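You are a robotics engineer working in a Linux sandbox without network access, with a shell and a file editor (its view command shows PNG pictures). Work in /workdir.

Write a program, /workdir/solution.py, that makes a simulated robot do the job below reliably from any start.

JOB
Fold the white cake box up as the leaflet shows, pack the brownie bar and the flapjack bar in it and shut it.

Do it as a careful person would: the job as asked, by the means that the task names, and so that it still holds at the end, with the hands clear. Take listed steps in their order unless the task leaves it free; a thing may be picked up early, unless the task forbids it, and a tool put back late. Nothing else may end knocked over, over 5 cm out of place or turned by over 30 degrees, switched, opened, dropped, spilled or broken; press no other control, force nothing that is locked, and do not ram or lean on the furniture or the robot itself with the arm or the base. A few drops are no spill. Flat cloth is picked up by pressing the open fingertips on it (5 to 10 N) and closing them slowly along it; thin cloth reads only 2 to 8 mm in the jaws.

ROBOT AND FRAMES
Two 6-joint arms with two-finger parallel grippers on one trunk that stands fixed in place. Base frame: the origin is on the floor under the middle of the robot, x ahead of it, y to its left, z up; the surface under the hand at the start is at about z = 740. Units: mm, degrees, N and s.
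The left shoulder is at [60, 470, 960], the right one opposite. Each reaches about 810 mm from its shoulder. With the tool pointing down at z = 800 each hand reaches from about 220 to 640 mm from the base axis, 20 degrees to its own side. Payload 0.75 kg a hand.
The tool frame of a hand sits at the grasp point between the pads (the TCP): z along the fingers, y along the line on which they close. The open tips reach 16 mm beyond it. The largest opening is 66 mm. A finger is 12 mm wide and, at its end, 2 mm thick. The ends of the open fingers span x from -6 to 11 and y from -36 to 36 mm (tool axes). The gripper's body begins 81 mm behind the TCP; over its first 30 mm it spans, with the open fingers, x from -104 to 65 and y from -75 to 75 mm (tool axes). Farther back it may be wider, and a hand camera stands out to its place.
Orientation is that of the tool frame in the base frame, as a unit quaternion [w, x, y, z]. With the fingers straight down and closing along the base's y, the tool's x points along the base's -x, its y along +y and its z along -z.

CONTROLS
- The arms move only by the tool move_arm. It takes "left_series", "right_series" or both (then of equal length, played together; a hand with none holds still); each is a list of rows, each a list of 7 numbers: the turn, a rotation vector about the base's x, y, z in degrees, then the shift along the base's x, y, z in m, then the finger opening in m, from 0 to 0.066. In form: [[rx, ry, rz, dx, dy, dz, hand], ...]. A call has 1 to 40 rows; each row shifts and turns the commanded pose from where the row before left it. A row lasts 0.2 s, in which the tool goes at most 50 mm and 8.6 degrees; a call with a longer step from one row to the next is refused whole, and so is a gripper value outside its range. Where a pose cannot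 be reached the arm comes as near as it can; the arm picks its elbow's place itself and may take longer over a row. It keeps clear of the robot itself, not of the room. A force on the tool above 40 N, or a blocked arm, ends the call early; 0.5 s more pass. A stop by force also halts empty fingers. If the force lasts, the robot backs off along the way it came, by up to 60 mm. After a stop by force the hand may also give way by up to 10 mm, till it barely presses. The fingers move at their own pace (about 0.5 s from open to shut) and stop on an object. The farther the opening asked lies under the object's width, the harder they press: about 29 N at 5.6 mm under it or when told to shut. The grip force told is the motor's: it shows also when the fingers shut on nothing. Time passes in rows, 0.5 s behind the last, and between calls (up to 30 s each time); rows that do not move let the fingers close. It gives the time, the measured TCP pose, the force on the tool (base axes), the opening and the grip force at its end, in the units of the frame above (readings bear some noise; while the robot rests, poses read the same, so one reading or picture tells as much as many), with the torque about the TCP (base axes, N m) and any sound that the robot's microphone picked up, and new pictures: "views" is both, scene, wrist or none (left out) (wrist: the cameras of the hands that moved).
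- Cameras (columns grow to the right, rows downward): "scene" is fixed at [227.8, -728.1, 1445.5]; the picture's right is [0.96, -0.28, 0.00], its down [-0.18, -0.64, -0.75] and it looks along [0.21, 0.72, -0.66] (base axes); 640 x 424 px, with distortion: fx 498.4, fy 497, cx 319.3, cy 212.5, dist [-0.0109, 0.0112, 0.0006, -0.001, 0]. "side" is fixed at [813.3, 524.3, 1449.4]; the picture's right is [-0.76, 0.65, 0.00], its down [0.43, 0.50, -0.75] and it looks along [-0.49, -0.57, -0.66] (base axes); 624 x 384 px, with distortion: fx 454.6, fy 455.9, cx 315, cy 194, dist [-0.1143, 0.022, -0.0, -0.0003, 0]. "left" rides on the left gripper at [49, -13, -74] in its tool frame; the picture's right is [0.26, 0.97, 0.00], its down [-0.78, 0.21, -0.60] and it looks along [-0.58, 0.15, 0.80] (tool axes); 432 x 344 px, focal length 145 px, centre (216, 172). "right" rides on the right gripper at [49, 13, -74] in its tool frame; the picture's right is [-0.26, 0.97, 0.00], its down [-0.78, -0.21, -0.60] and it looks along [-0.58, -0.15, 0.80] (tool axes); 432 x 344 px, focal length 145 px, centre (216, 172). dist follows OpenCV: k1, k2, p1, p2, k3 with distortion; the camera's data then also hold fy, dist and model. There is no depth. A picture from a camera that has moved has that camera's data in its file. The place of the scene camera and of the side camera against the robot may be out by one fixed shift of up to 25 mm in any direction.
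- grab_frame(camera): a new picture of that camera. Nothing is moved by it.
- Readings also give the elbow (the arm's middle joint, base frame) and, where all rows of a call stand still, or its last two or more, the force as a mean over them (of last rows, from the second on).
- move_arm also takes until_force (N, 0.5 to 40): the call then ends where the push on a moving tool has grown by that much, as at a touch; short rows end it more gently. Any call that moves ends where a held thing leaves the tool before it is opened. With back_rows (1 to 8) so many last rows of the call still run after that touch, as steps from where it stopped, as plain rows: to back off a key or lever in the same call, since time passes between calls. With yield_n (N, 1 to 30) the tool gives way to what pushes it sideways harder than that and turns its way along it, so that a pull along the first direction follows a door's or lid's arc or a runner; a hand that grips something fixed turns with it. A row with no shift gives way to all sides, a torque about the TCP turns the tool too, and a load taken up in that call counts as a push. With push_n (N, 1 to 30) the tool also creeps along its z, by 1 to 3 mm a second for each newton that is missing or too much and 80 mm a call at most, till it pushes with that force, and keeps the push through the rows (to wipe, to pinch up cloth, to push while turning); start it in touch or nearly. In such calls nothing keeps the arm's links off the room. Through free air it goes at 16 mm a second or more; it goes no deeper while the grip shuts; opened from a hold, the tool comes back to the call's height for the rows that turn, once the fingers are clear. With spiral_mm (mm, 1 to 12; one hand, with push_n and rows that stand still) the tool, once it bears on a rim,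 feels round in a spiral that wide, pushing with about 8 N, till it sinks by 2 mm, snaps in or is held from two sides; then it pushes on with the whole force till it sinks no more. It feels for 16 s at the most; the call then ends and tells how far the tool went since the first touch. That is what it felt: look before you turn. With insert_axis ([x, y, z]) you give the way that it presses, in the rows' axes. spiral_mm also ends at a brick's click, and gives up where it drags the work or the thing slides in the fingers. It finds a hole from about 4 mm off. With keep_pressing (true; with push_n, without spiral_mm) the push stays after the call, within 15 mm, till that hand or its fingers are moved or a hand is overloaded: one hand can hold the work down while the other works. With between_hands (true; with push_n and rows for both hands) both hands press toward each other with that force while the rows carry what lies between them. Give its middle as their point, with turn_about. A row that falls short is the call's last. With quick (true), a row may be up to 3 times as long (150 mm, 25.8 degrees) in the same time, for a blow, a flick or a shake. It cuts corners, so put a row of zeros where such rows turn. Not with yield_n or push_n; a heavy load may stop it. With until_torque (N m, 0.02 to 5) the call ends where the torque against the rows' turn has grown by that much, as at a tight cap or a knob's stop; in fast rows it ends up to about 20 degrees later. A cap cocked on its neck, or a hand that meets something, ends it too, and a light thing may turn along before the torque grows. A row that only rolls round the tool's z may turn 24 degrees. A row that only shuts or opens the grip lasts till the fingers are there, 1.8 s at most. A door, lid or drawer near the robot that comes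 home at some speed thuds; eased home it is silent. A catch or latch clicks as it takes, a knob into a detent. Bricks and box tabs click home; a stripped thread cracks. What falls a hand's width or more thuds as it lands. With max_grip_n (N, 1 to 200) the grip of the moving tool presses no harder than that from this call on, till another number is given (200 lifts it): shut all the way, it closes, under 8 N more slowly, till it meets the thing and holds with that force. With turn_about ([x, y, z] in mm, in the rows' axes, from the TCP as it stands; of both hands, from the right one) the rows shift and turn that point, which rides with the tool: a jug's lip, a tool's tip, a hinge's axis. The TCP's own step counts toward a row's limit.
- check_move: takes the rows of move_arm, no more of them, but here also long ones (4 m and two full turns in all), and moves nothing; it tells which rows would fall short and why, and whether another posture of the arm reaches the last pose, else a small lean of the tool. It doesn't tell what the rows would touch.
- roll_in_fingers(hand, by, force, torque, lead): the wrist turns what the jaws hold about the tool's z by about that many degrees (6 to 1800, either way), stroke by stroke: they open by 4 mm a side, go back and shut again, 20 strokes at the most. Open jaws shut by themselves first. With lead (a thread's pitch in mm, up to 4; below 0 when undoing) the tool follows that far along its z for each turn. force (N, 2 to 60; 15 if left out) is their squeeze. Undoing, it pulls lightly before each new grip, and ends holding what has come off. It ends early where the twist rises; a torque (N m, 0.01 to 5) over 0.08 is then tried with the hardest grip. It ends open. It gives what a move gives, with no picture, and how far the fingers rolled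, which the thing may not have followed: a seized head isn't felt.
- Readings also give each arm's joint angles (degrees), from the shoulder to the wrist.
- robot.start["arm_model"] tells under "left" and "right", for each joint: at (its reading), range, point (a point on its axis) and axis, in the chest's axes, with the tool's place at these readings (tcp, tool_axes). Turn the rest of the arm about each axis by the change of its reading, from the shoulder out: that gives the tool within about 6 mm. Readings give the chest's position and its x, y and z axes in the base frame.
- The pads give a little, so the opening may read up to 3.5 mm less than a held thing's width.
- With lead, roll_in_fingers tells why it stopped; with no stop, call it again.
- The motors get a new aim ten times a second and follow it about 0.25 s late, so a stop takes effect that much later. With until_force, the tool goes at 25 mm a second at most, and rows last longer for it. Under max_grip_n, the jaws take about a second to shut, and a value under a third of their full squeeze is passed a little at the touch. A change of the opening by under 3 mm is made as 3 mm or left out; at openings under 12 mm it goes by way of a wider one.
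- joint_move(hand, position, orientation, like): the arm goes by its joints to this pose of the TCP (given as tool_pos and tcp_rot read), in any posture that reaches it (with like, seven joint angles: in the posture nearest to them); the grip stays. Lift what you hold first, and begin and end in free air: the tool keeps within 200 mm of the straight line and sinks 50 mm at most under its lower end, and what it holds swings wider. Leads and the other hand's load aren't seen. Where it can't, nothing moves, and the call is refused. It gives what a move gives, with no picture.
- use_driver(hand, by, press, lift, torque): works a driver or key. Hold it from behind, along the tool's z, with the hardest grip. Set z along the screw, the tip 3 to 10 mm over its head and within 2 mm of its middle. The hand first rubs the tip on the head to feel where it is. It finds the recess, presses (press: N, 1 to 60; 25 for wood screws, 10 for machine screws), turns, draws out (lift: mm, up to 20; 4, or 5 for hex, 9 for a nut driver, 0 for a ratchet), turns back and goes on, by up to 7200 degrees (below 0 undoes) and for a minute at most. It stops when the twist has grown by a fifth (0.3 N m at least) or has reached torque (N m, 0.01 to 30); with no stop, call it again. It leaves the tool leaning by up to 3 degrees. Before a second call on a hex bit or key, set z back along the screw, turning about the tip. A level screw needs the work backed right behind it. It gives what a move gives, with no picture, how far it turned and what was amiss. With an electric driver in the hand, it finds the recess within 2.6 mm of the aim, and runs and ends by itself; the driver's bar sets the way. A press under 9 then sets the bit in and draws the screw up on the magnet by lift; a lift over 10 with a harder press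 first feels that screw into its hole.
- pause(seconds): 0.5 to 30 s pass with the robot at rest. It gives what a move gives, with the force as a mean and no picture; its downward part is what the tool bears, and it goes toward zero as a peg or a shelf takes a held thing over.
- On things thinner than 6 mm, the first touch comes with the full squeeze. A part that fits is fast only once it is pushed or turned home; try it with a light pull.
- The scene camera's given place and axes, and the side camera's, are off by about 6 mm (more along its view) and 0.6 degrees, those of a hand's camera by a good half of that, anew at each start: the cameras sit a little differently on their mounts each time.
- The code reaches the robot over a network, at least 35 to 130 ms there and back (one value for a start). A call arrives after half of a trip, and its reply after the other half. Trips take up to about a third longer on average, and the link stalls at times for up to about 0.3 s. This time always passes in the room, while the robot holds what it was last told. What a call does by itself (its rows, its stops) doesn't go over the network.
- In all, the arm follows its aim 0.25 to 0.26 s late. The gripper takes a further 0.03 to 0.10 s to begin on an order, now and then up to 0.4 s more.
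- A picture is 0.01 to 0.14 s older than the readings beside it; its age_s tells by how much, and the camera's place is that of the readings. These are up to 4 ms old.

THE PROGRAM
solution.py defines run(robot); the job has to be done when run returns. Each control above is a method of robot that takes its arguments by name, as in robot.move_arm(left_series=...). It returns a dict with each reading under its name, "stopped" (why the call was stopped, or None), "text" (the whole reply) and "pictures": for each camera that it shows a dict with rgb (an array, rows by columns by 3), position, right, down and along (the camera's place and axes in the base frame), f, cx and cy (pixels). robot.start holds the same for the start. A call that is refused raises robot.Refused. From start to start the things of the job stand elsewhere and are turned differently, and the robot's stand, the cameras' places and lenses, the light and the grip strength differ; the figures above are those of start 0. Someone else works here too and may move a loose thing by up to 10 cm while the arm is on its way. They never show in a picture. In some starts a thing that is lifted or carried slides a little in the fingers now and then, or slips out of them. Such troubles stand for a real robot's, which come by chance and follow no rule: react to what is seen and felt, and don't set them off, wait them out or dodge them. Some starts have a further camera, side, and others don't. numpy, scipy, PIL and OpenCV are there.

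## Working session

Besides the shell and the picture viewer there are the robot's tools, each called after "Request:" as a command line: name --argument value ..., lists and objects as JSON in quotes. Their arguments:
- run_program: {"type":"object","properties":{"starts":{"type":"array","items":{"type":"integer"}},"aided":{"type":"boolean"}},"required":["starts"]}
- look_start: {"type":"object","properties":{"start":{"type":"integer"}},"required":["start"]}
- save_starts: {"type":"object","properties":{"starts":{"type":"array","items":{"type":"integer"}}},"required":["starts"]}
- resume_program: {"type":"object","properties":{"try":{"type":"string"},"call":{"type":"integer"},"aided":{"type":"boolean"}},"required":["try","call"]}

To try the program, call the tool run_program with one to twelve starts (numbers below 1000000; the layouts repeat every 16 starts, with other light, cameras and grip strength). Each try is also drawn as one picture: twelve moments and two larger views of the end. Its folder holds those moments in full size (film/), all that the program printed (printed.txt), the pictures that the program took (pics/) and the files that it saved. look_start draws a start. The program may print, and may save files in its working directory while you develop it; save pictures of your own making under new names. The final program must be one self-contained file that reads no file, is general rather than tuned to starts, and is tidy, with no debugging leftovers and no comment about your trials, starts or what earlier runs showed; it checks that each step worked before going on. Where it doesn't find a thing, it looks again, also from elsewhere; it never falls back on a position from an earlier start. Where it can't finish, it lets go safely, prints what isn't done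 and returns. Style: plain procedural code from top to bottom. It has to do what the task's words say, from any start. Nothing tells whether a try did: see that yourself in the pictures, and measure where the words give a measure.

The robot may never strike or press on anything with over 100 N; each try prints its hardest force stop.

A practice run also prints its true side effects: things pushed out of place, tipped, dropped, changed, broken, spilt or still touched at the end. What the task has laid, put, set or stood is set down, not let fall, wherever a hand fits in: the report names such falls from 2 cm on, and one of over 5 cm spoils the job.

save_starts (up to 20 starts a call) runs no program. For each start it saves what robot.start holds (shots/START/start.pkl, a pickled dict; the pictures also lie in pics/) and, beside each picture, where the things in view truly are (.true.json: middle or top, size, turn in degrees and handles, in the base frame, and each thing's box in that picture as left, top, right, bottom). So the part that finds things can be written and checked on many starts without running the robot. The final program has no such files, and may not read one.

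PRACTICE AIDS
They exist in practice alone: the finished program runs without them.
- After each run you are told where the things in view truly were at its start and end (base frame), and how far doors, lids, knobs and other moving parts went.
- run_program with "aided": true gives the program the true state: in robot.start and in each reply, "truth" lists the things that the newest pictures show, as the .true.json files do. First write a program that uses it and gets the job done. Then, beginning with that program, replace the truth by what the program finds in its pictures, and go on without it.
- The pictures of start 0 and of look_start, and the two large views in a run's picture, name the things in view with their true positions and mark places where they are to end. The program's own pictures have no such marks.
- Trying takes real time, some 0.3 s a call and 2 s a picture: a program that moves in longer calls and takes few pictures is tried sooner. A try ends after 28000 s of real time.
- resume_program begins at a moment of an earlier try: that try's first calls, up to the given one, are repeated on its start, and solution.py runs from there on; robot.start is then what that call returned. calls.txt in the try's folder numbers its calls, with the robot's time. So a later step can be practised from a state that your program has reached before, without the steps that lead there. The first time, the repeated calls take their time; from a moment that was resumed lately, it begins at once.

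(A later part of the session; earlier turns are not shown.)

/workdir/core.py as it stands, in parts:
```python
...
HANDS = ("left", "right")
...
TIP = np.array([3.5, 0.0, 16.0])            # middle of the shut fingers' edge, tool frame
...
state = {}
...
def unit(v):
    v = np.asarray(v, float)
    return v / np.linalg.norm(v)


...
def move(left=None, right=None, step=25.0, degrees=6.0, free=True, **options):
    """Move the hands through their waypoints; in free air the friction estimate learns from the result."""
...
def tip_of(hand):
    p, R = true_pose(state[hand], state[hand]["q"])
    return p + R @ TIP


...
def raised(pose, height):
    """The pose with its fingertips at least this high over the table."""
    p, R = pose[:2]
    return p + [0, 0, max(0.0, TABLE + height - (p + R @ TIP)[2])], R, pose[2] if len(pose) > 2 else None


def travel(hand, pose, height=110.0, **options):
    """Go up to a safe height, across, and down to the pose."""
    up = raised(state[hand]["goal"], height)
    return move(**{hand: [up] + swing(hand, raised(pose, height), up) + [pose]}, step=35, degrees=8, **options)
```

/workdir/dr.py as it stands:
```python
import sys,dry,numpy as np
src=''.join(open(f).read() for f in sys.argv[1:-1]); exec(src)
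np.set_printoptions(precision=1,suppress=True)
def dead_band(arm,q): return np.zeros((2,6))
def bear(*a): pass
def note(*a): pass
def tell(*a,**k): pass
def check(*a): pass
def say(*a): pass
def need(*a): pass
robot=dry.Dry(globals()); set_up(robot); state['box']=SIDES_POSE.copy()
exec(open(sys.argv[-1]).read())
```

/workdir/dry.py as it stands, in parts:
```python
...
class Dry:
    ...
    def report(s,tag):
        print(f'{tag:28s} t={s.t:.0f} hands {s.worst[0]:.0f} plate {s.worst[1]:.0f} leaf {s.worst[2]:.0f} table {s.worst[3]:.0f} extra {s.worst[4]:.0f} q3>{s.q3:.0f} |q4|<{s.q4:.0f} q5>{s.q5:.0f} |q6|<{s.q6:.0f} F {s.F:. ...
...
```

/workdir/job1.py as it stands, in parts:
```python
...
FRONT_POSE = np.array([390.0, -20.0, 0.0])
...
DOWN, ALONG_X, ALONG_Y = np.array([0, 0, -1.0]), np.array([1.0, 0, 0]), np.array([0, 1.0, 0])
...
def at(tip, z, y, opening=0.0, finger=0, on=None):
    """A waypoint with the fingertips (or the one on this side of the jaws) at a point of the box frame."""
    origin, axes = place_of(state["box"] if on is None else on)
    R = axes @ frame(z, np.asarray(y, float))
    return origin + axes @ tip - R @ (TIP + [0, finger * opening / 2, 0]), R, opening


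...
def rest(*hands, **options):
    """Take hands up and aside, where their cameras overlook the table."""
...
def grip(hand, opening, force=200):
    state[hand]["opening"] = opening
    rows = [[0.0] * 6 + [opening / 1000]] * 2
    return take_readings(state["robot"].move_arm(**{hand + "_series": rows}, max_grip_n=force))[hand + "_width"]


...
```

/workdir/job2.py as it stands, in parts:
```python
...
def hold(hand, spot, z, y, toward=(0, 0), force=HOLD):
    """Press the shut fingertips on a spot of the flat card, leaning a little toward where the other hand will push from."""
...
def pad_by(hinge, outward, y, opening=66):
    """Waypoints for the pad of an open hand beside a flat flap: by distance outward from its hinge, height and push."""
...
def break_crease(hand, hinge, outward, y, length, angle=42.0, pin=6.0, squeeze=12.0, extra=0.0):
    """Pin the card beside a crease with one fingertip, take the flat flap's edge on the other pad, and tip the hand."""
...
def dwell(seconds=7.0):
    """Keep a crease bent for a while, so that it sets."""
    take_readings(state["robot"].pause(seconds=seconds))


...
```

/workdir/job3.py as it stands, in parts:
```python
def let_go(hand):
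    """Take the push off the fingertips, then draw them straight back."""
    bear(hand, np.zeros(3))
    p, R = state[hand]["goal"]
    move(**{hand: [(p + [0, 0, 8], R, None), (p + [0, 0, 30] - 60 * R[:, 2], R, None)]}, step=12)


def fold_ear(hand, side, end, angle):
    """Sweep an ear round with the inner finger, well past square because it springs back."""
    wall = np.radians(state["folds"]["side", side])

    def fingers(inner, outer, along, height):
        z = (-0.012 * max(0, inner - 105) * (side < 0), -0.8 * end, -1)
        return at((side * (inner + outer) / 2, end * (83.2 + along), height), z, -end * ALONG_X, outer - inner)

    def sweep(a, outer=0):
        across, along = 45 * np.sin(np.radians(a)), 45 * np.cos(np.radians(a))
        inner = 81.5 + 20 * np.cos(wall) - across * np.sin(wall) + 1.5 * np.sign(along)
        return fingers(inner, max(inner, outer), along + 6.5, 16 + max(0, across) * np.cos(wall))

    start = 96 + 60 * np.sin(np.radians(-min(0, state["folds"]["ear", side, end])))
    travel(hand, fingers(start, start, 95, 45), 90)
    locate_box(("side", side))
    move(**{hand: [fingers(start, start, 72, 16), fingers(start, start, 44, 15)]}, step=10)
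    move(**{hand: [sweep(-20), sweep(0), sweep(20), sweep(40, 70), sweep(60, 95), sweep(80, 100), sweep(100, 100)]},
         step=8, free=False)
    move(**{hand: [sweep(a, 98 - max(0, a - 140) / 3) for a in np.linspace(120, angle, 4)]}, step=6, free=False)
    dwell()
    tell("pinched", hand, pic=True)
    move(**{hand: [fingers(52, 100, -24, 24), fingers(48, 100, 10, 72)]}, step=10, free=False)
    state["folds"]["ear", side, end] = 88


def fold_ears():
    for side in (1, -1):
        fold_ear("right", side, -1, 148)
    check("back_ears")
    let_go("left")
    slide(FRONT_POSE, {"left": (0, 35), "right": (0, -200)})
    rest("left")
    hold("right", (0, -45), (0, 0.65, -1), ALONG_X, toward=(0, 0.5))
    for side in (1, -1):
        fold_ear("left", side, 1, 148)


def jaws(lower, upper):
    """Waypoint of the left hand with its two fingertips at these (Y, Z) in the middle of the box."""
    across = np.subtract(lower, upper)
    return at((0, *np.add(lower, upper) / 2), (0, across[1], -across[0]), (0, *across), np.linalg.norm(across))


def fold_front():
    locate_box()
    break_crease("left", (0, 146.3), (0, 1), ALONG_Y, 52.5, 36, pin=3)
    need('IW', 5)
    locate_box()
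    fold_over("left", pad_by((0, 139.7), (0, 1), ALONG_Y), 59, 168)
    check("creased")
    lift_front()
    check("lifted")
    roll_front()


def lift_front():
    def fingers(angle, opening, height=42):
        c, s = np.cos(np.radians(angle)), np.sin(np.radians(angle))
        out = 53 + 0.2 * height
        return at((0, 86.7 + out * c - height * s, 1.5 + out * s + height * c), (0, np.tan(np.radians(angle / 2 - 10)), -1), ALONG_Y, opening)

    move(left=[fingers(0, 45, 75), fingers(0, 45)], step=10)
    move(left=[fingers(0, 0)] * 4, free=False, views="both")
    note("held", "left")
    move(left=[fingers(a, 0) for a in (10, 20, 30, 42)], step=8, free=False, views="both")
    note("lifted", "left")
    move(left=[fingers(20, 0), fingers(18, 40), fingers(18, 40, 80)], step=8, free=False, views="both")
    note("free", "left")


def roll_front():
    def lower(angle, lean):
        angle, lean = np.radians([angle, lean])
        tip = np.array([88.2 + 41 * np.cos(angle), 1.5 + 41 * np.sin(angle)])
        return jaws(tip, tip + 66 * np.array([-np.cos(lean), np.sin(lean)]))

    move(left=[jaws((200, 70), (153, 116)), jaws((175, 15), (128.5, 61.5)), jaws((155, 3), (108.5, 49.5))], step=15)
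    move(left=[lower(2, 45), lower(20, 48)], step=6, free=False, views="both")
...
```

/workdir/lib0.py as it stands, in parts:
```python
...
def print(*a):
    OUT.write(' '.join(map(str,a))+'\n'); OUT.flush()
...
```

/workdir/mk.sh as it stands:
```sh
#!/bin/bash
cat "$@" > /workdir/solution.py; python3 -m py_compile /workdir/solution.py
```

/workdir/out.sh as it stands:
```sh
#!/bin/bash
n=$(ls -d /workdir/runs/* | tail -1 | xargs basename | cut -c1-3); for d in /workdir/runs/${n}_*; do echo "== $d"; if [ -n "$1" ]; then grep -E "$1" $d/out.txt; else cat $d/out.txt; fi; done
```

```bash
cd /workdir; python3 - <<'E'
s=open('job3.py').read()
old=s[s.index('def fold_ear('):s.index('def jaws')]
new='''def fold_ear(hand, side, end, angle):
    """Sweep an ear round with the inner finger, well past square, while the outer finger backs the side wall."""
    wall = np.radians(state["folds"]["side", side])

    def fingers(inner, outer, along, height):
        z = (-0.012 * max(0, inner - 105) * (side < 0), -0.3 * end, -1)
        return at((side * (inner + outer) / 2, end * (83.2 + along), height), z, -end * ALONG_X, outer - inner)

    def sweep(a, outer=0):
        across, along = 45 * np.sin(np.radians(a)), 45 * np.cos(np.radians(a))
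        inner = 81.5 + 18 * np.cos(wall) - across + 1.5 * np.sign(along)
        return fingers(inner, max(inner, outer), along + 7, 18 - a / 25)

    start = 96 + 60 * np.sin(np.radians(-min(0, state["folds"]["ear", side, end])))
    travel(hand, fingers(start, start, 85, 65), 90)
    locate_box(("side", side))
    move(**{hand: [fingers(start, start, 72, 20), fingers(start, start, 44, 18)]}, step=10)
    move(**{hand: [sweep(-10), sweep(10), sweep(30, 70), sweep(50, 90), sweep(70, 94), sweep(90, 92)]}, step=8, free=False, views="both")
    note("square", hand)
    move(**{hand: [sweep(105, 88), sweep(120, 85), sweep(135, 85), sweep(angle, 85)]}, step=6, free=False, views="both")
    note("pinched", hand)
    dwell()
    tell("set", hand, pic=True)
    move(**{hand: [sweep(135, 85), sweep(120, 85), sweep(100, 88), sweep(70, 94)]}, step=10, free=False, views="both")
    note("back", hand)
    move(**{hand: raised(state[hand]["goal"], 75)}, step=15, views="both")
    note("off", hand)
    state["folds"]["ear", side, end] = 88


def drag(hand, goal):
    """Draw the box to a place with the hand that holds it down."""
    shift = np.array([*(goal - state["box"])[:2], 0])
    p, R = state[hand]["goal"]
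    force = 8 * unit(shift) + 20 * DOWN
    move(**{hand: [(p, R, None, force), (p + shift, R, None, force), (p + shift, R, None, 20 * DOWN)]}, step=10, free=False)
    note("dragged", hand)
    state["box"] = state["box"] + [*(tip_of(hand) - p - R @ TIP)[:2], 0]
    let_go(hand)
    rest(hand)
    locate_box()


def fold_ears():
    let_go("left")
    hold("left", (0, 100), (0.1, -0.65, -1), -ALONG_X)
    for side in (1, -1):
        fold_ear("right", side, -1, 150)
    rest("right")
    check("back_ears")
    drag("left", FRONT_POSE)
    hold("right", (0, -100), (0, 0.65, -1), ALONG_X)
    check("front_pose")
    for side in (1, -1):
        fold_ear("left", side, 1, 150)


'''
s=s.replace(old,new)
open('job3.py','w').write(s)
E
cat > exp/e23.py <<'E'
def run(robot):
    robot=resume(robot,'040_start13/cp_sides.pkl'); STRICT[0]=2
    try:
        fold_ears(); locate_box(); check('ears')
    except Failed as e: say('FAILED',e)
    finally: dump()
E
cat > d1.py <<'E'
STRICT=[0]
def locate_box(*a): pass
def force_lead(*a): return np.zeros(6)
def note(tag,*a):
    if tag in("off","free","pinched","press","upright","dragged"): robot.report(tag)
def resume(*a):
    rest(*HANDS); state['folds'].update({('side',s):88 for s in(1,-1)}); state['folds'].update({('ear',s,e):-12 for s in(1,-1) for e in (1,-1)}); return robot
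def dump(): pass
def say(*a): print(*a)
exec(open(sys.argv[-1].replace('d1.py','exp/'+__import__('os').environ['E']+'.py')).read()); run(robot)
E
E=e23 python3 dr.py core.py vis.py job1.py job2.py job3.py d1.py 2>&1 | tail -20; ./mk.sh core.py vis.py job1.py job2.py job3.py dev.py exp/e23.py
```

```text
press                        t=12 hands 159 plate 110 leaf 122 table 36 extra 999 q3>71 |q4|<48 q5>24 |q6|<117 F 27 [-15.  14.  17.]
pinched                      t=24 hands 122 plate 184 leaf 43 table 88 extra 999 q3>88 |q4|<24 q5>41 |q6|<108 F 30 [-23. -17.  10.]
off                          t=35 hands 128 plate 184 leaf 54 table 89 extra 999 q3>90 |q4|<23 q5>41 |q6|<107 F 29 [ 23.  16. -10.]
pinched                      t=46 hands 117 plate 29 leaf 98 table 88 extra 999 q3>95 |q4|<39 q5>23 |q6|<110 F 23 [-10.  -9.  19.]
off                          t=57 hands 123 plate 57 leaf 158 table 89 extra 999 q3>118 |q4|<32 q5>25 |q6|<109 F 23 [ 14.  15. -10.]
dragged                      t=65 hands 193 plate 91 leaf 122 table 36 extra 999 q3>89 |q4|<65 q5>23 |q6|<115 F 30 [ 18. -22. -11.]
press                        t=78 hands 356 plate 111 leaf 113 table 38 extra 999 q3>105 |q4|<64 q5>23 |q6|<98 F 24 [ 13. -10. -18.]
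pinched                      t=90 hands 119 plate 184 leaf 43 table 88 extra 999 q3>62 |q4|<19 q5>46 |q6|<125 F 44 [-31.  31.  10.]
off                          t=101 hands 125 plate 184 leaf 54 table 89 extra 999 q3>65 |q4|<18 q5>48 |q6|<124 F 42 [ 29. -29. -10.]
pinched                      t=112 hands 119 plate 29 leaf 98 table 88 extra 999 q3>75 |q4|<28 q5>27 |q6|<133 F 28 [-13.  23.  10.]
off                          t=123 hands 125 plate 57 leaf 159 table 89 extra 999 q3>95 |q4|<21 q5>31 |q6|<131 F 28 [ 14. -22. -10.]
```

Request:
resume_program --try "040_start13" --call 185 --aided true

```text
start 13: the program ran to its end; ended at 516 s after 67 calls; force stops 1, the hardest at 40 N; side effects: cake box back is still touched; picture: runs/041_start13/film.png
truly, at the start (base frame, mm): white cake box middle [364.0, -102.0, 742.0], turned 156.0 degrees; brownie bar middle [355.0, 180.0, 749.0], turned 138.0 degrees; white cake box inside top [363.0, -104.0, 743.0], turned 156.0 degrees; flapjack bar middle [493.0, 163.0, 749.0], turned 89.0 degrees; white cake box back wall middle [318.0, -206.0, 742.0], turned to -0.0 degrees (shut 90.0, open 0.0); white cake box right side middle [264.0, -59.0, 742.0], turned to 0.0 degrees (shut 90.0, open 0.0); white cake box right back ear middle [220.0, -162.0, 742.0], turned to 0.0 degrees (shut 90.0, open 0.0); white cake box left side middle [463.0, -146.0, 742.0], turned to -0.0 degrees (shut 90.0, open 0.0); white cake box front wall middle [409.0, 2.0, 742.0], turned to -0.0 degrees (shut 90.0, open 0.0); white cake box left back ear middle [418.0, -249.0, 742.0], turned to 0.0 degrees (shut 90.0, open 0.0); white cake box right front ear middle [310.0, 44.0, 742.0], turned to -0.0 degrees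 (shut 90.0, open 0.0); white cake box wall top middle [421.0, 29.0, 742.0], turned to 0.0 degrees (shut 90.0, open 0.0); white cake box lid middle [275.0, -305.0, 741.0], turned to 0.0 degrees (shut 90.0, open 0.0); white cake box left front ear middle [508.0, -42.0, 742.0], turned to 0.0 degrees (shut 90.0, open 0.0); white cake box right lid wing middle [184.0, -269.0, 742.0], turned to 0.0 degrees (shut 90.0, open 0.0); white cake box inner wall middle [433.0, 56.0, 742.0], turned to 0.0 degrees (shut 90.0, open 0.0)
truly, at the end (base frame, mm): white cake box middle [398.0, -24.0, 741.0], turned 175.0 degrees; brownie bar middle [473.0, 296.0, 749.0], turned 81.0 degrees; white cake box inside top [398.0, -26.0, 743.0], turned 175.0 degrees; flapjack bar middle [328.0, 292.0, 749.0], turned 89.0 degrees; white cake box back wall middle [388.0, -137.0, 741.0], turned to -0.0 degrees (shut 90.0, open 0.0); white cake box left back ear middle [445.0, -112.0, 770.0], turned to 91.2 degrees (shut 90.0, open 0.0); white cake box right back ear middle [336.0, -103.0, 770.0], turned to 88.9 degrees (shut 90.0, open 0.0); white cake box right front ear middle [351.0, 64.0, 770.0], turned to 89.1 degrees (shut 90.0, open 0.0); white cake box lid middle [378.0, -245.0, 741.0], turned to 0.0 degrees (shut 90.0, open 0.0); white cake box front wall middle [408.0, 88.0, 741.0], turned to -0.0 degrees (shut 90.0, open 0.0); white cake box wall top middle [411.0, 118.0, 742.0], turned to 0.1 degrees (shut 90.0, open 0.0); white cake box inner wall middle [414.0, 147.0, 742.0], turned to -0.1 degrees (shut 90.0, open 0.0); white cake box right side middle [315.0, -17.0, 768.0], turned to 85.1 degrees (shut 90.0, open 0.0); white cake box left side middle [481.0, -32.0, 768.0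], turned to 85.3 degrees (shut 90.0, open 0.0); white cake box left lid wing middle [475.0, -257.0, 742.0], turned to 0.1 degrees (shut 90.0, open 0.0); white cake box right lid wing middle [280.0, -239.0, 742.0], turned to 0.1 degrees (shut 90.0, open 0.0)
truly, parts that move: white cake box back wall turns from 90 (shut) to 0 (open) degrees: -0 at the start, -1 to -0 on the way, -0 at the end; white cake box right side turns from 90 (shut) to 0 (open) degrees: 0 at the start, 0 to 145.9 on the way, 85.1 at the end; white cake box right back ear turns from 90 (shut) to 0 (open) degrees: 0 at the start, -26.8 to 151.8 on the way, 88.9 at the end; white cake box left side turns from 90 (shut) to 0 (open) degrees: -0 at the start, -0 to 144.9 on the way, 85.3 at the end; white cake box front wall turns from 90 (shut) to 0 (open) degrees: -0 at the start, -0 to 0.2 on the way, -0 at the end; white cake box left back ear turns from 90 (shut) to 0 (open) degrees: 0 at the start, -23.8 to 155 on the way, 91.2 at the end; white cake box right front ear turns from 90 (shut) to 0 (open) degrees: -0 at the start, -26.9 to 150.9 on the way, 89.1 at the end; white cake box wall top turns from 90 (shut) to 0 (open) degrees: 0 at the start, 0 to 0.1 on the way, 0.1 at the end
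```

```bash
cd /workdir; ./out.sh | cut -c1-200
```

```text
== /workdir/runs/041_start13
#191 touch L tip=[ 1.3 99.8  5.9] miss=[ 1.3 -0.2  3.9] F=[-8.  9. 10.] w=0 
#192 press L tip=[ 1.6 99.3  5.6] miss=[0. 0. 0.] F=[ 10. -12.  20.] w=0 
#196 located [238  12  26] [ 391.4 -102.8   -4.3] RS=86 LS=85 RFE=-11 LFE=-12 RBE=-12 LBE=-14 | true dbox [-1.4  1.8  0.3] RS=86 LS=85 RFE=-12 LFE=-9 RBE=-12 LBE=-9
#198 square R tip=[ 65.9 -91.   13.8] miss=[ 0.2 -0.8 -0.6] F=[-12.  -9.   4.] w=52 dbox [-3.4  2.8 -0.7] LBE=89 BW=-1
#199 pinched R tip=[ 73.1 -51.1  13.1] miss=[1.1 0.2 1.1] F=[-13. -10.   3.] w=26 dbox [-3.4  2.8 -0.7] LS=83 LBE=154
#201 set R tip=[ 73.8 -49.7  13.4] miss=[1.9 1.5 1.4] F=[-7. -5.  2.] w=26 dbox [-3.4  2.8 -0.7] LS=82 LBE=155
#202 back R tip=[  68.5 -106.1   14.1] miss=[ 0.4 -0.6 -1.1] F=[13.  8. -7.] w=51 dbox [-3.4  2.8 -0.7] LBE=92
#203 off R tip=[  68.1 -105.6   74.7] miss=[ 0.  -0.  -0.3] F=[ 1.  1. -8.] w=51 dbox [-3.4  2.8 -0.7] 
#207 located [189  11  31] [ 388.9 -101.5   -5.3] RS=86 LS=85 RFE=-11 LFE=-12 RBE=-12 LBE=88 | true dbox [-0.9  1.5  0.3] 
  STOP 209 stopped in row 13 (right hand): the force on the tool passed its limit at 40 N (the readin
#209 square R tip=[ -70.  -114.3   10.1] miss=[0. 0. 0.] F=[ 7.  7. -6.] w=51 dbox [8.1 4.5 3.3] RS=92 RBE=50
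#210 pinched R tip=[-66.7 -48.5  26.2] miss=[ 5.1  2.7 14.2] F=[ -7. -10.   3.] w=27 dbox [6.1 5.5 2.3] RS=81 RBE=151 BW=-0
#212 set R tip=[-66.4 -46.3  26.5] miss=[ 5.4  4.9 14.5] F=[-1. -3.  4.] w=26 dbox [6.1 5.5 2.3] RS=82 RBE=152
#213 back R tip=[ -62.9 -103.6   26.8] miss=[ 5.   2.  11.6] F=[ 9.  8. -6.] w=51 dbox [6.1 5.5 2.3] RBE=89
#214 off R tip=[ -61.  -106.1   85.4] miss=[ 6.9 -0.6 10.4] F=[-1. -0. -8.] w=51 dbox [6.1 5.5 2.3] 
CHECKPOINT back_ears 215
#216 dragged L tip=[ -8.3 190.5   6.1] miss=[-5.6  4.2  0. ] F=[ 4. -1. -1.] w=0 
#222 located [240  56 139] [394.2 -20.9  -2.1] RS=86 LS=85 RFE=-11 LFE=-12 RBE=88 LBE=88 | true dbox [-1.2  1.9  0.1] 
#226 touch R tip=[   1.7 -100.5    6.2] miss=[ 1.7 -0.5  4.2] F=[-10.  -7.  12.] w=0 
#227 press R tip=[   1.9 -100.6    6. ] miss=[0. 0. 0.] F=[ 8.  7. 20.] w=0 
CHECKPOINT front_pose 227
#231 located [214  35  22] [395.1 -20.1  -2. ] RS=86 LS=82 RFE=-11 LFE=-12 RBE=88 LBE=88 | true dbox [-1.1  2.1  0. ] 
#233 square L tip=[62.  88.1 13.1] miss=[-3.7 -2.1 -1.3] F=[-12.  17.   4.] w=52 dbox [ 2.9 -1.9 -2. ] LS=84 LFE=46
#234 pinched L tip=[85.1 72.9  7.2] miss=[13.1 21.6 -4.8] F=[-13.  32.   7.] w=26 dbox [ 6.9 -5.9 -5. ] LS=91 LFE=28
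#236 set L tip=[86.3 71.4  7.1] miss=[14.3 20.2 -4.9] F=[-6. 26.  5.] w=27 dbox [ 7.9 -6.9 -5. ] 
#237 back L tip=[ 68.5 100.4  19. ] miss=[ 0.4 -5.2  3.8] F=[ 16. -12.  -6.] w=51 dbox [ 1.9 -3.9 -3. ] LS=85 LFE=24
#238 off L tip=[ 65.3 100.7  76. ] miss=[-2.8 -4.8  1. ] F=[ 1. -1. -8.] w=51 dbox [ 1.9 -3.9 -3. ] 
#242 located [170  32  28] [398.2 -26.   -4.8] RS=85 LS=82 RFE=-11 LFE=88 RBE=88 LBE=88 | true dbox [-1.2  2.  -0.2] 
#244 square L tip=[-65.3  91.   15.4] miss=[0.4 0.8 1. ] F=[-8. 11.  3.] w=52 dbox [-1.2  2.  -0.2] RFE=90
#245 pinched L tip=[-70.8  52.1  13.5] miss=[1.1 0.8 1.5] F=[-7. 11.  4.] w=26 dbox [-0.2  1.  -0.2] RS=86 RFE=151
#247 set L tip=[-70.2  50.8  13.2] miss=[ 1.7 -0.4  1.2] F=[-4.  7.  4.] w=26 dbox [-0.2  1.  -0.2] RS=85
#248 back L tip=[-62.5 106.3  18.3] miss=[5.5 0.7 3.1] F=[  8. -10.  -6.] w=51 dbox [-0.2  2.  -0.2] RFE=89
#249 off L tip=[-68.  106.2  76.5] miss=[0.  0.6 1.5] F=[-1.  1. -8.] w=51 dbox [-0.2  2.  -0.2] 
#252 located [183  28  29] [399.6 -25.9  -5.3] RS=85 LS=82 RFE=88 LFE=88 RBE=88 LBE=88 | true dbox [-1.6  1.9  0.3] 
CHECKPOINT ears 252
```

```bash
cd /workdir; python3 - <<'E'
s=open('job3.py').read()
old=s[s.index('def fold_ear('):s.index('def drag')]
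new='''def fold_ear(hand, side, end, angle):
    """Sweep an ear round with the inner finger, well past square, while the outer finger backs the side wall."""
    def fingers(inner, outer, along, height, lean=0.8):
        z = (-0.012 * max(0, inner - 105) * (side < 0), -lean * end, -1)
        return at((side * (inner + outer) / 2, end * (83.2 + along), height), z, -end * ALONG_X, outer - inner)

    def sweep(a, outer=0, lean=0.8):
        across, along = 45 * np.sin(np.radians(a)), 45 * np.cos(np.radians(a))
        inner = 82.7 - across + 1.5 * np.sign(along)
        return fingers(inner, max(inner, outer), along + 7, 13 + across * (0.12 if a <= 90 else 0.08), lean)

    start = 96 + 60 * np.sin(np.radians(-min(0, state["folds"]["ear", side, end])))
    travel(hand, fingers(start, start, 95, 45), 90)
    locate_box(("side", side))
    move(**{hand: [fingers(start, start, 72, 15), fingers(start, start, 46, 13)]}, step=10)
    move(**{hand: [sweep(-10), sweep(10), sweep(30, 70), sweep(50, 90), sweep(70, 94), sweep(88, 93, 0.55)]}, step=8, free=False, views="both")
    note("square", hand)
    move(**{hand: [sweep(105, 88, 0.3), sweep(120, 85, 0.3), sweep(135, 85, 0.3), sweep(angle, 85, 0.3)]}, step=6, free=False)
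    dwell()
    tell("set", hand, pic=True)
    move(**{hand: [sweep(a, outer, 0.3) for a, outer in ((135, 85), (120, 85), (100, 88), (70, 94))]}, step=10, free=False)
    move(**{hand: raised(state[hand]["goal"], 75)}, step=15, views="both")
    note("off", hand)
    state["folds"]["ear", side, end] = 88


'''
s=s.replace(old,new).replace('-1, 150)','-1, 146)').replace(' 1, 150)',' 1, 146)')
open('job3.py','w').write(s)
E
E=e23 python3 dr.py core.py vis.py job1.py job2.py job3.py d1.py 2>&1 | tail -20 | cut -c1-110; ./mk.sh core.py vis.py job1.py job2.py job3.py dev.py exp/e23.py
```

```text
press                        t=12 hands 159 plate 110 leaf 122 table 36 extra 999 q3>71 |q4|<48 q5>24 |q6|<117
off                          t=35 hands 124 plate 184 leaf 28 table 33 extra 999 q3>89 |q4|<61 q5>39 |q6|<108 
off                          t=58 hands 118 plate 16 leaf 98 table 33 extra 999 q3>95 |q4|<93 q5>25 |q6|<111 F
dragged                      t=66 hands 193 plate 91 leaf 122 table 36 extra 999 q3>89 |q4|<65 q5>23 |q6|<115 
press                        t=79 hands 356 plate 111 leaf 113 table 38 extra 999 q3>105 |q4|<64 q5>23 |q6|<98
off                          t=103 hands 121 plate 184 leaf 28 table 33 extra 999 q3>62 |q4|<60 q5>39 |q6|<125
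off                          t=126 hands 121 plate 16 leaf 98 table 33 extra 999 q3>75 |q4|<98 q5>24 |q6|<133 
```

Request:
resume_program --try "040_start13" --call 185 --aided true

```text
start 13: the program ran to its end; ended at 517 s after 67 calls; force stops 0; side effects: cake box back is still touched; picture: runs/042_start13/film.png
truly, at the start (base frame, mm): white cake box middle [364.0, -102.0, 742.0], turned 156.0 degrees; brownie bar middle [355.0, 180.0, 749.0], turned 138.0 degrees; white cake box inside top [363.0, -104.0, 743.0], turned 156.0 degrees; flapjack bar middle [493.0, 163.0, 749.0], turned 89.0 degrees; white cake box back wall middle [318.0, -206.0, 742.0], turned to -0.0 degrees (shut 90.0, open 0.0); white cake box right side middle [264.0, -59.0, 742.0], turned to 0.0 degrees (shut 90.0, open 0.0); white cake box right back ear middle [220.0, -162.0, 742.0], turned to 0.0 degrees (shut 90.0, open 0.0); white cake box left side middle [463.0, -146.0, 742.0], turned to -0.0 degrees (shut 90.0, open 0.0); white cake box front wall middle [409.0, 2.0, 742.0], turned to -0.0 degrees (shut 90.0, open 0.0); white cake box left back ear middle [418.0, -249.0, 742.0], turned to 0.0 degrees (shut 90.0, open 0.0); white cake box right front ear middle [310.0, 44.0, 742.0], turned to -0.0 degrees (shut 90.0, open 0.0); white cake box wall top middle [421.0, 29.0, 742.0], turned to 0.0 degrees (shut 90.0, open 0.0); white cake box lid middle [275.0, -305.0, 741.0], turned to 0.0 degrees (shut 90.0, open 0.0); white cake box left front ear middle [508.0, -42.0, 742.0], turned to 0.0 degrees (shut 90.0, open 0.0); white cake box right lid wing middle [184.0, -269.0, 742.0], turned to 0.0 degrees (shut 90.0, open 0.0); white cake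 box inner wall middle [433.0, 56.0, 742.0], turned to 0.0 degrees (shut 90.0, open 0.0)
truly, at the end (base frame, mm): white cake box middle [389.0, -26.0, 741.0], turned 177.0 degrees; brownie bar middle [473.0, 296.0, 749.0], turned 81.0 degrees; white cake box inside top [389.0, -28.0, 743.0], turned 177.0 degrees; flapjack bar middle [328.0, 292.0, 749.0], turned 89.0 degrees; white cake box back wall middle [384.0, -140.0, 741.0], turned to -0.0 degrees (shut 90.0, open 0.0); white cake box right back ear middle [330.0, -108.0, 771.0], turned to 88.5 degrees (shut 90.0, open 0.0); white cake box left back ear middle [442.0, -115.0, 773.0], turned to 85.3 degrees (shut 90.0, open 0.0); white cake box right front ear middle [338.0, 61.0, 771.0], turned to 87.4 degrees (shut 90.0, open 0.0); white cake box lid middle [379.0, -247.0, 741.0], turned to 0.0 degrees (shut 90.0, open 0.0); white cake box front wall middle [394.0, 87.0, 742.0], turned to -0.0 degrees (shut 90.0, open 0.0); white cake box wall top middle [396.0, 117.0, 742.0], turned to 0.1 degrees (shut 90.0, open 0.0); white cake box inner wall middle [397.0, 146.0, 742.0], turned to -0.0 degrees (shut 90.0, open 0.0); white cake box right side middle [305.0, -23.0, 768.0], turned to 83.9 degrees (shut 90.0, open 0.0); white cake box left front ear middle [450.0, 56.0, 773.0], turned to 85.7 degrees (shut 90.0, open 0.0); white cake box left side middle [475.0, -30.0, 768.0], turned to 80.3 degrees (shut 90.0, open 0.0); white cake box right lid wing middle [281.0, -246.0, 742.0], turned to 0.1 degrees (shut 90.0, open 0.0)
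truly, parts that move: white cake box back wall turns from 90 (shut) to 0 (open) degrees: -0 at the start, -0.3 to -0 on the way, -0 at the end; white cake box right side turns from 90 (shut) to 0 (open) degrees: 0 at the start, 0 to 86.1 on the way, 83.9 at the end; white cake box right back ear turns from 90 (shut) to 0 (open) degrees: 0 at the start, -11.6 to 150.6 on the way, 88.5 at the end; white cake box left side turns from 90 (shut) to 0 (open) degrees: -0 at the start, -0 to 86 on the way, 80.3 at the end; white cake box front wall turns from 90 (shut) to 0 (open) degrees: -0 at the start, -0 to 0.2 on the way, -0 at the end; white cake box left back ear turns from 90 (shut) to 0 (open) degrees: 0 at the start, -9.3 to 145.2 on the way, 85.3 at the end; white cake box right front ear turns from 90 (shut) to 0 (open) degrees: -0 at the start, -11.6 to 148 on the way, 87.4 at the end; white cake box wall top turns from 90 (shut) to 0 (open) degrees: 0 at the start, 0 to 0.2 on the way, 0.1 at the end
```

```bash
cd /workdir; ./out.sh | grep -v located | cut -c1-200
```

```text
== /workdir/runs/042_start13
#191 touch L tip=[  0.8 100.1   5.9] miss=[0.8 0.1 3.9] F=[-7.  8.  9.] w=0 
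#192 press L tip=[ 1.2 99.9  5.4] miss=[0. 0. 0.] F=[ 8. -8. 18.] w=0 
#198 square R tip=[ 65.1 -93.   16.2] miss=[-1.  -1.2 -2.1] F=[-2. -3. -6.] w=55 dbox [-1.   1.6  0.2] LS=84 RBE=-12 LBE=86
#201 set R tip=[ 71.  -53.   15.9] miss=[ 0.5 -0.1  0.9] F=[-8. -6.  3.] w=29 dbox [-2.   2.6  0.2] LS=85 LBE=145
#203 off R tip=[  65.2 -107.2   73.2] miss=[-2.8 -1.6 -1.8] F=[-2. -3. -8.] w=51 dbox [-2.   2.6  0.2] LS=83 LBE=86
#209 square R tip=[-67.4 -85.8  17.7] miss=[-1.3  6.  -0.7] F=[-2. -3. -7.] w=55 dbox [-0.2  5.7 -0.6] RS=83 RBE=89
#212 set R tip=[-72.6 -43.7  20.3] miss=[-2.1  9.2  5.2] F=[-3. -5.  4.] w=29 dbox [-0.2  5.7 -0.6] RBE=150
#214 off R tip=[ -68.  -101.4   74.8] miss=[-0.1  4.2 -0.2] F=[-1. -2. -9.] w=51 dbox [-0.2  5.7 -0.6] RBE=89
CHECKPOINT back_ears 215
#216 dragged L tip=[ -7.7 180.9   5.9] miss=[-2.6  0.6  0.6] F=[ 4. -6.  6.] w=0 
#226 touch R tip=[  0.7 -97.7   6.1] miss=[0.7 2.3 4.1] F=[-9. -9. 11.] w=0 
#227 press R tip=[  1.2 -97.8   5.8] miss=[0. 0. 0.] F=[15. 12. 19.] w=0 
CHECKPOINT front_pose 227
#233 square L tip=[65.4 92.7 19.1] miss=[-0.7  1.   0.7] F=[-12.  10.   4.] w=55 dbox [-2.1  0.7 -0.3] LS=86 LFE=86
#236 set L tip=[70.1 52.1 16.2] miss=[-0.5 -0.8  1.2] F=[-8.  9.  4.] w=29 dbox [-2.1  0.7 -0.3] RS=82 LFE=145
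#238 off L tip=[ 66.4 104.7  75.8] miss=[-1.6 -0.9  0.8] F=[ 1. -0. -8.] w=51 dbox [-2.1 -0.3 -0.3] LS=80 LFE=86
#244 square L tip=[-66.1  88.2  21. ] miss=[ 0.1 -3.5  2.6] F=[-5.  9.  5.] w=55 dbox [-1.9  1.1 -0.3] RS=86 RFE=92
#247 set L tip=[-70.7  48.2  19.4] miss=[-0.2 -4.7  4.4] F=[-4.  8.  4.] w=29 dbox [-1.9  1.1 -0.3] RFE=148
#249 off L tip=[-67.3 104.4  77.1] miss=[ 0.7 -1.1  2.1] F=[-0.  1. -8.] w=51 dbox [-1.9  1.1 -0.3] RS=84 RFE=87
CHECKPOINT ears 252
```

```bash
cd /workdir; python3 - <<'E'
s=open('job3.py').read()
s=s.replace('''    move(**{hand: [sweep(a, outer, 0.3) for a, outer in ((135, 85), (120, 85), (100, 88), (70, 94))]}, step=10, free=False)
    move(**{hand: raised(state[hand]["goal"], 75)}, step=15, views="both")
''','''    move(**{hand: [fingers(inner, 85, -30, 15, 0.3) for inner in (47, 38, 29, 20, 20)]}, free=False)
    move(**{hand: [fingers(22, 88, -33, 25, 0.3), fingers(24, 90, -30, 75, 0.3)]}, step=15, views="both")
''')
open('job3_pre.py','w').write(s[s.index('def jaws'):])
s=s[:s.index('def jaws')]
open('job3.py','w').write(s)
open('job4.py','w').write('''def jaws(lower, upper):
    """Waypoint of the left hand with its two fingertips at these (Y, Z) in the middle of the box."""
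    across = np.subtract(lower, upper)
    return at((0, *np.add(lower, upper) / 2), (0, across[1], -across[0]), (0, *across), np.linalg.norm(across))


def fold_front():
    let_go("right")
    hold("right", (0, -20), (0, 0.55, -1), ALONG_X)
    locate_box()
    break_crease("left", (0, 139.7), (0, 1), ALONG_Y, 59.1, 36, pin=4)
    need("WT", 4)
    locate_box()
    raise_front()
    need("FW", 20)
    check("raised")
    roll_front()


def raise_front():
    pad = pad_by((0, 86.7), (0, 1), ALONG_Y, 52)
    move(left=[pad(125, 25, tilt=45), pad(122, 2, tilt=45)], step=10, free=False)
    move(left=[pad(104, 1, tilt=45), pad(100, 12, tilt=45)], step=6, free=False, views="both")
    note("under", "left")
    for arc in (((93, 25), (90, 40)), ((88, 55), (88, 70), (88, 85), (88, 95))):
        move(left=[pad(r * np.cos(np.radians(a)), r * np.sin(np.radians(a)), tilt=45) for r, a in arc], step=10, free=False, views="both")
        note("up", "left")
    dwell(3)
    move(left=[pad(40, 85, tilt=45), pad(90, 90, tilt=45), pad(125, 90, tilt=45)], step=15, views="both")
    note("free", "left")


def roll_front():
    def tip(angle, opening, tilt=50):
        angle, tilt = np.radians([angle, tilt])
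        upper = np.array([86.7 + 86 * np.cos(angle), 1.5 + 86 * np.sin(angle)])
        return jaws(upper + max(opening, 0.1) * np.array([np.cos(tilt), -np.sin(tilt)]), upper)

    move(left=[jaws((205.1, 69.9), (205, 70)), jaws((180.1, 49.9), (180, 50))], step=15)
    move(left=[tip(angle, opening) for angle, opening in ((35, 0), (55, 15), (70, 30), (85, 45))], step=10, free=False, views="both")
    note("upright", "left")
    for lower, upper in (((103, 48), (70, 86)), ((90, 42), (51.4, 76.6)), ((87, 34), (45.1, 56)), ((86, 26), (48, 38)), ((86, 21), (59, 25)), ((86, 20), (70, 20))):
        move(left=jaws(lower, upper), step=6, degrees=4, free=False, views="both")
        note("roll", "left")
    grip("left", 4)
    tell("pinch", "left", pic=True)
    grip("left", 30)
    tell("open", "left", pic=True)
''')
E
cat > exp/e24.py <<'E'
def run(robot):
    robot=resume(robot,'042_start13/cp_ears.pkl'); STRICT[0]=2
    try:
        fold_front()
    except Failed as e: say('FAILED',e)
    finally: dump()
E
cat > b.sh <<'E'
#!/bin/bash
cd /workdir; ./mk.sh core.py vis.py job[0-9].py dev.py exp/$1.py
E
cat > d.sh <<'E'
#!/bin/bash
cd /workdir; E=$1 python3 dr.py core.py vis.py job[0-9].py d1.py 2>&1 | tail -${2:-20} | cut -c1-125
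E
chmod +x b.sh d.sh; sed -i 's/^def resume(\*a):/def resume(*a):\n    state["box"]=globals().get("POSE",state["box"]).copy()/' d1.py; sed -i '1i POSE=FRONT_POSE' exp/e24.py; sed -i 's/"dragged")/"dragged","roll")/' d1.py; ./d.sh e24; ./b.sh e24
```

```text
press                        t=11 hands 159 plate 120 leaf 116 table 49 extra 999 q3>71 |q4|<42 q5>31 |q6|<115 F 26 [-14. -16
off                          t=24 hands 43 plate 134 leaf 97 table 60 extra 999 q3>57 |q4|<19 q5>46 |q6|<57 F 48 [ 29. -37. -
free                         t=41 hands 51 plate 134 leaf 86 table 37 extra 999 q3>82 |q4|<82 q5>35 |q6|<50 F 24 [-15.  11.  
upright                      t=46 hands 103 plate 135 leaf 100 table 57 extra 999 q3>109 |q4|<85 q5>40 |q6|<45 F 0 0
roll                         t=47 hands 79 plate 137 leaf 110 table 76 extra 999 q3>106 |q4|<83 q5>38 |q6|<35 F 0 0
roll                         t=49 hands 61 plate 137 leaf 111 table 78 extra 999 q3>100 |q4|<77 q5>34 |q6|<26 F 0 0
roll                         t=50 hands 50 plate 137 leaf 115 table 87 extra 999 q3>91 |q4|<58 q5>34 |q6|<19 F 30 [-19.  21. 
roll                         t=52 hands 43 plate 137 leaf 116 table 99 extra 999 q3>83 |q4|<28 q5>39 |q6|<36 F 32 [-20.  24. 
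roll                         t=53 hands 27 plate 136 leaf 115 table 101 extra 999 q3>76 |q4|<13 q5>47 |q6|<45 F 35 [-21.  27.
roll                         t=55 hands 12 plate 137 leaf 115 table 101 extra 999 q3>69 |q4|<4 q5>56 |q6|<51 F 39 [-22.  30. 
```

Request:
resume_program --try "042_start13" --call 252 --aided true

```text
start 13: the program ran to its end; ended at 579 s after 40 calls; force stops 0; side effects: cake box is still touched; cake box inner is still touched; picture: runs/043_start13/film.png
truly, at the start (base frame, mm): white cake box middle [364.0, -102.0, 742.0], turned 156.0 degrees; brownie bar middle [355.0, 180.0, 749.0], turned 138.0 degrees; white cake box inside top [363.0, -104.0, 743.0], turned 156.0 degrees; flapjack bar middle [493.0, 163.0, 749.0], turned 89.0 degrees; white cake box back wall middle [318.0, -206.0, 742.0], turned to -0.0 degrees (shut 90.0, open 0.0); white cake box right side middle [264.0, -59.0, 742.0], turned to 0.0 degrees (shut 90.0, open 0.0); white cake box right back ear middle [220.0, -162.0, 742.0], turned to 0.0 degrees (shut 90.0, open 0.0); white cake box left side middle [463.0, -146.0, 742.0], turned to -0.0 degrees (shut 90.0, open 0.0); white cake box front wall middle [409.0, 2.0, 742.0], turned to -0.0 degrees (shut 90.0, open 0.0); white cake box left back ear middle [418.0, -249.0, 742.0], turned to 0.0 degrees (shut 90.0, open 0.0); white cake box right front ear middle [310.0, 44.0, 742.0], turned to -0.0 degrees (shut 90.0, open 0.0); white cake box wall top middle [421.0, 29.0, 742.0], turned to 0.0 degrees (shut 90.0, open 0.0); white cake box lid middle [275.0, -305.0, 741.0], turned to 0.0 degrees (shut 90.0, open 0.0); white cake box left front ear middle [508.0, -42.0, 742.0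], turned to 0.0 degrees (shut 90.0, open 0.0); white cake box right lid wing middle [184.0, -269.0, 742.0], turned to 0.0 degrees (shut 90.0, open 0.0); white cake box inner wall middle [433.0, 56.0, 742.0], turned to 0.0 degrees (shut 90.0, open 0.0)
truly, at the end (base frame, mm): white cake box middle [389.0, -29.0, 741.0], turned 177.0 degrees; brownie bar middle [473.0, 296.0, 749.0], turned 81.0 degrees; white cake box inside top [389.0, -31.0, 743.0], turned 177.0 degrees; flapjack bar middle [328.0, 292.0, 749.0], turned 89.0 degrees; white cake box wall top middle [394.0, 57.0, 797.0], turned to 36.4 degrees (shut 90.0, open 0.0); white cake box inner wall middle [393.0, 38.0, 780.0], turned to 105.7 degrees (shut 90.0, open 0.0); white cake box front wall middle [394.0, 58.0, 768.0], turned to 87.6 degrees (shut 90.0, open 0.0); white cake box right front ear middle [340.0, 57.0, 769.0], turned to 89.4 degrees (shut 90.0, open 0.0); white cake box right back ear middle [331.0, -110.0, 769.0], turned to 88.4 degrees (shut 90.0, open 0.0); white cake box left back ear middle [438.0, -118.0, 769.0], turned to 85.2 degrees (shut 90.0, open 0.0); white cake box back wall middle [382.0, -143.0, 741.0], turned to 0.0 degrees (shut 90.0, open 0.0); white cake box left side middle [472.0, -34.0, 768.0], turned to 87.1 degrees (shut 90.0, open 0.0); white cake box right side middle [306.0, -25.0, 768.0], turned to 87.1 degrees (shut 90.0, open 0.0); white cake box lid middle [376.0, -250.0, 742.0], turned to -0.0 degrees (shut 90.0, open 0.0); white cake box left lid wing middle [473.0, -259.0, 742.0], turned to 0.1 degrees (shut 90.0, open 0.0); white cake box right lid wing middle [279.0, -248.0, 742.0], turned to 0.1 degrees (shut 90.0, open 0.0)
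truly, parts that move: white cake box back wall turns from 90 (shut) to 0 (open) degrees: -0 at the start, -0.3 to -0 on the way, 0 at the end; white cake box right side turns from 90 (shut) to 0 (open) degrees: 0 at the start, 0 to 87.1 on the way, 87.1 at the end; white cake box right back ear turns from 90 (shut) to 0 (open) degrees: 0 at the start, -11.6 to 150.6 on the way, 88.4 at the end; white cake box left side turns from 90 (shut) to 0 (open) degrees: -0 at the start, -0 to 87.1 on the way, 87.1 at the end; white cake box front wall turns from 90 (shut) to 0 (open) degrees: -0 at the start, -0.1 to 92.6 on the way, 87.6 at the end; white cake box left back ear turns from 90 (shut) to 0 (open) degrees: 0 at the start, -9.3 to 145.2 on the way, 85.2 at the end; white cake box right front ear turns from 90 (shut) to 0 (open) degrees: -0 at the start, -11.6 to 148 on the way, 89.4 at the end; white cake box wall top turns from 90 (shut) to 0 (open) degrees: 0 at the start, 0 to 46.5 on the way, 36.4 at the end
```

```bash
cd /workdir; ./out.sh | grep -v located | cut -c1-200
```

```text
== /workdir/runs/043_start13
#257 touch R tip=[  1.2 -18.3   5.8] miss=[1.2 1.7 3.8] F=[ -8. -12.   9.] w=0 
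#258 press R tip=[  1.3 -18.3   5.5] miss=[0. 0. 0.] F=[ 9. 11. 18.] w=0 
#267 pinned L tip=[  1.7 169.    1.1] miss=[1.7 0.3 0.5] F=[ 13. -12.  24.] w=65 
#268 edge L tip=[  1.1 166.9   1.2] miss=[ 1.1 -0.3  0.5] F=[-4.  5. 19.] w=59 
#269 tipped L tip=[  1.1 161.6  18.7] miss=[ 1.1 -0.  -0.5] F=[-9. 14. 21.] w=56 dbox [-2.2  0.2 -0.2] LFE=97 WT=23 IW=16
#271 off L tip=[  0.3 168.8  68.2] miss=[ 0.3  1.3 -0.6] F=[ 12. -15.  -4.] w=66 dbox [-2.2  0.2 -0.2] LFE=86 WT=4 IW=0
#276 under L tip=[  0.4 171.4  27.8] miss=[ 0.4  3.1 -2.6] F=[-0.  3. -8.] w=52 dbox [-1.1  1.2 -0.1] FW=3 WT=8 IW=3
#277 up L tip=[  0.4 140.8  73.4] miss=[ 0.4  3.6 -2.9] F=[ 0.  2. -9.] w=52 dbox [-1.1  1.2 -0.1] FW=27 WT=16 IW=10
#278 up L tip=[  0.8  62.7 107.9] miss=[0.8 2.  1.8] F=[-9. 10.  4.] w=52 dbox [-1.1  1.2 -0.1] RFE=89 FW=86 WT=14 IW=7
#280 free L tip=[ -1.8 195.7 106.6] miss=[-1.8  2.4 -1.8] F=[11. -5. -7.] w=52 dbox [-2.1  1.2 -0.1] RFE=87 FW=46 WT=8 IW=3
CHECKPOINT raised 280
#282 upright L tip=[  1.1 110.   70.7] miss=[1.1 1.3 0.8] F=[-9.  7.  5.] w=45 dbox [-2.1  1.2 -0.1] FW=81 WT=9
#283 roll L tip=[ 3.  87.9 68.1] miss=[3.  1.4 1.1] F=[-11.   9.   7.] w=51 dbox [-2.1  0.2 -0.1] RFE=94 FW=91 WT=17 IW=10
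#284 roll L tip=[ 3.3 73.9 60.6] miss=[3.3 3.2 1.3] F=[-10.  12.   6.] w=51 dbox [-2.1  0.2 -0.1] RFE=114 FW=93 WT=39 IW=14
#285 roll L tip=[ 5.  66.9 53.1] miss=[5.  0.9 8.1] F=[-10.  14.   8.] w=47 dbox [-2.1  0.2 -0.1] WT=46 IW=33
#286 roll L tip=[ 6.3 66.1 50.9] miss=[ 6.3 -0.9 18.9] F=[-15.  20.  19.] w=40 dbox [-2.1  0.2 -0.1] LS=82 RFE=111 WT=38 IW=55
#287 roll L tip=[ 7.3 67.9 50.3] miss=[ 7.3 -4.6 27.3] F=[-17.  23.  25.] w=32 dbox [-1.1 -0.8 -0.1] RFE=103 FW=92 WT=20 IW=85
#288 roll L tip=[ 9.5 75.6 40.1] miss=[ 9.5 -2.4 20.1] F=[-2.  7. 18.] w=18 dbox [-1.1 -0.8 -0.1] RS=86 LS=86 RFE=91 FW=90 WT=38 IW=112
#290 pinch L tip=[ 9.5 77.2 39.2] miss=[ 9.5 -0.8 19.2] F=[-4. 11. 19.] w=14 dbox [-1.1 -0.8 -0.1] WT=42 IW=116
#292 open L tip=[ 9.2 79.  39.5] miss=[ 9.2  1.  19.5] F=[-6.  7.  0.] w=30 dbox [-1.1 -0.8 -0.1] RS=87 LS=87 RFE=89 FW=88 WT=36 IW=106
```

```bash
cd /workdir; python3 - <<'E'
s=open('job4.py').read()
s=s[:s.index('def roll_front')]+'''def roll_front():
    def tip(angle, opening, tilt=48):
        angle, tilt = np.radians([angle, tilt])
        upper = np.array([86.7 + 98 * np.cos(angle), 1.5 + 98 * np.sin(angle)])
        return jaws(upper + max(opening, 0.1) * np.array([np.cos(tilt), -np.sin(tilt)]), upper)

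    move(left=[jaws((205.1, 69.9), (205, 70)), jaws((185.1, 54.9), (185, 55))], step=15)
    move(left=[tip(angle, opening) for angle, opening in ((35, 0), (55, 15), (70, 35), (85, 55))], step=10, free=False, views="both")
    note("upright", "left")
    for lower, upper in (((110, 55), (67, 99)), ((97, 46), (50, 88.5)), ((94, 38), (40, 72)), ((93, 30), (37, 52)), ((92, 22), (43, 33)), ((91, 14), (56.6, 18)), ((89, 11), (71, 11))):
        move(left=jaws(lower, upper), step=6, degrees=4, free=False, views="both")
        note("roll", "left")
    grip("left", 4)
    tell("pinch", "left", pic=True)
    grip("left", 30)
    tell("open", "left", pic=True)
'''
open('job4.py','w').write(s)
E
cat > exp/e24.py <<'E'
POSE=FRONT_POSE
def run(robot):
    robot=resume(robot,'043_start13/cp_raised.pkl'); STRICT[0]=2
    try:
        roll_front()
    except Failed as e: say('FAILED',e)
    finally: dump()
E
./b.sh e24
```

```text
(no output)
```

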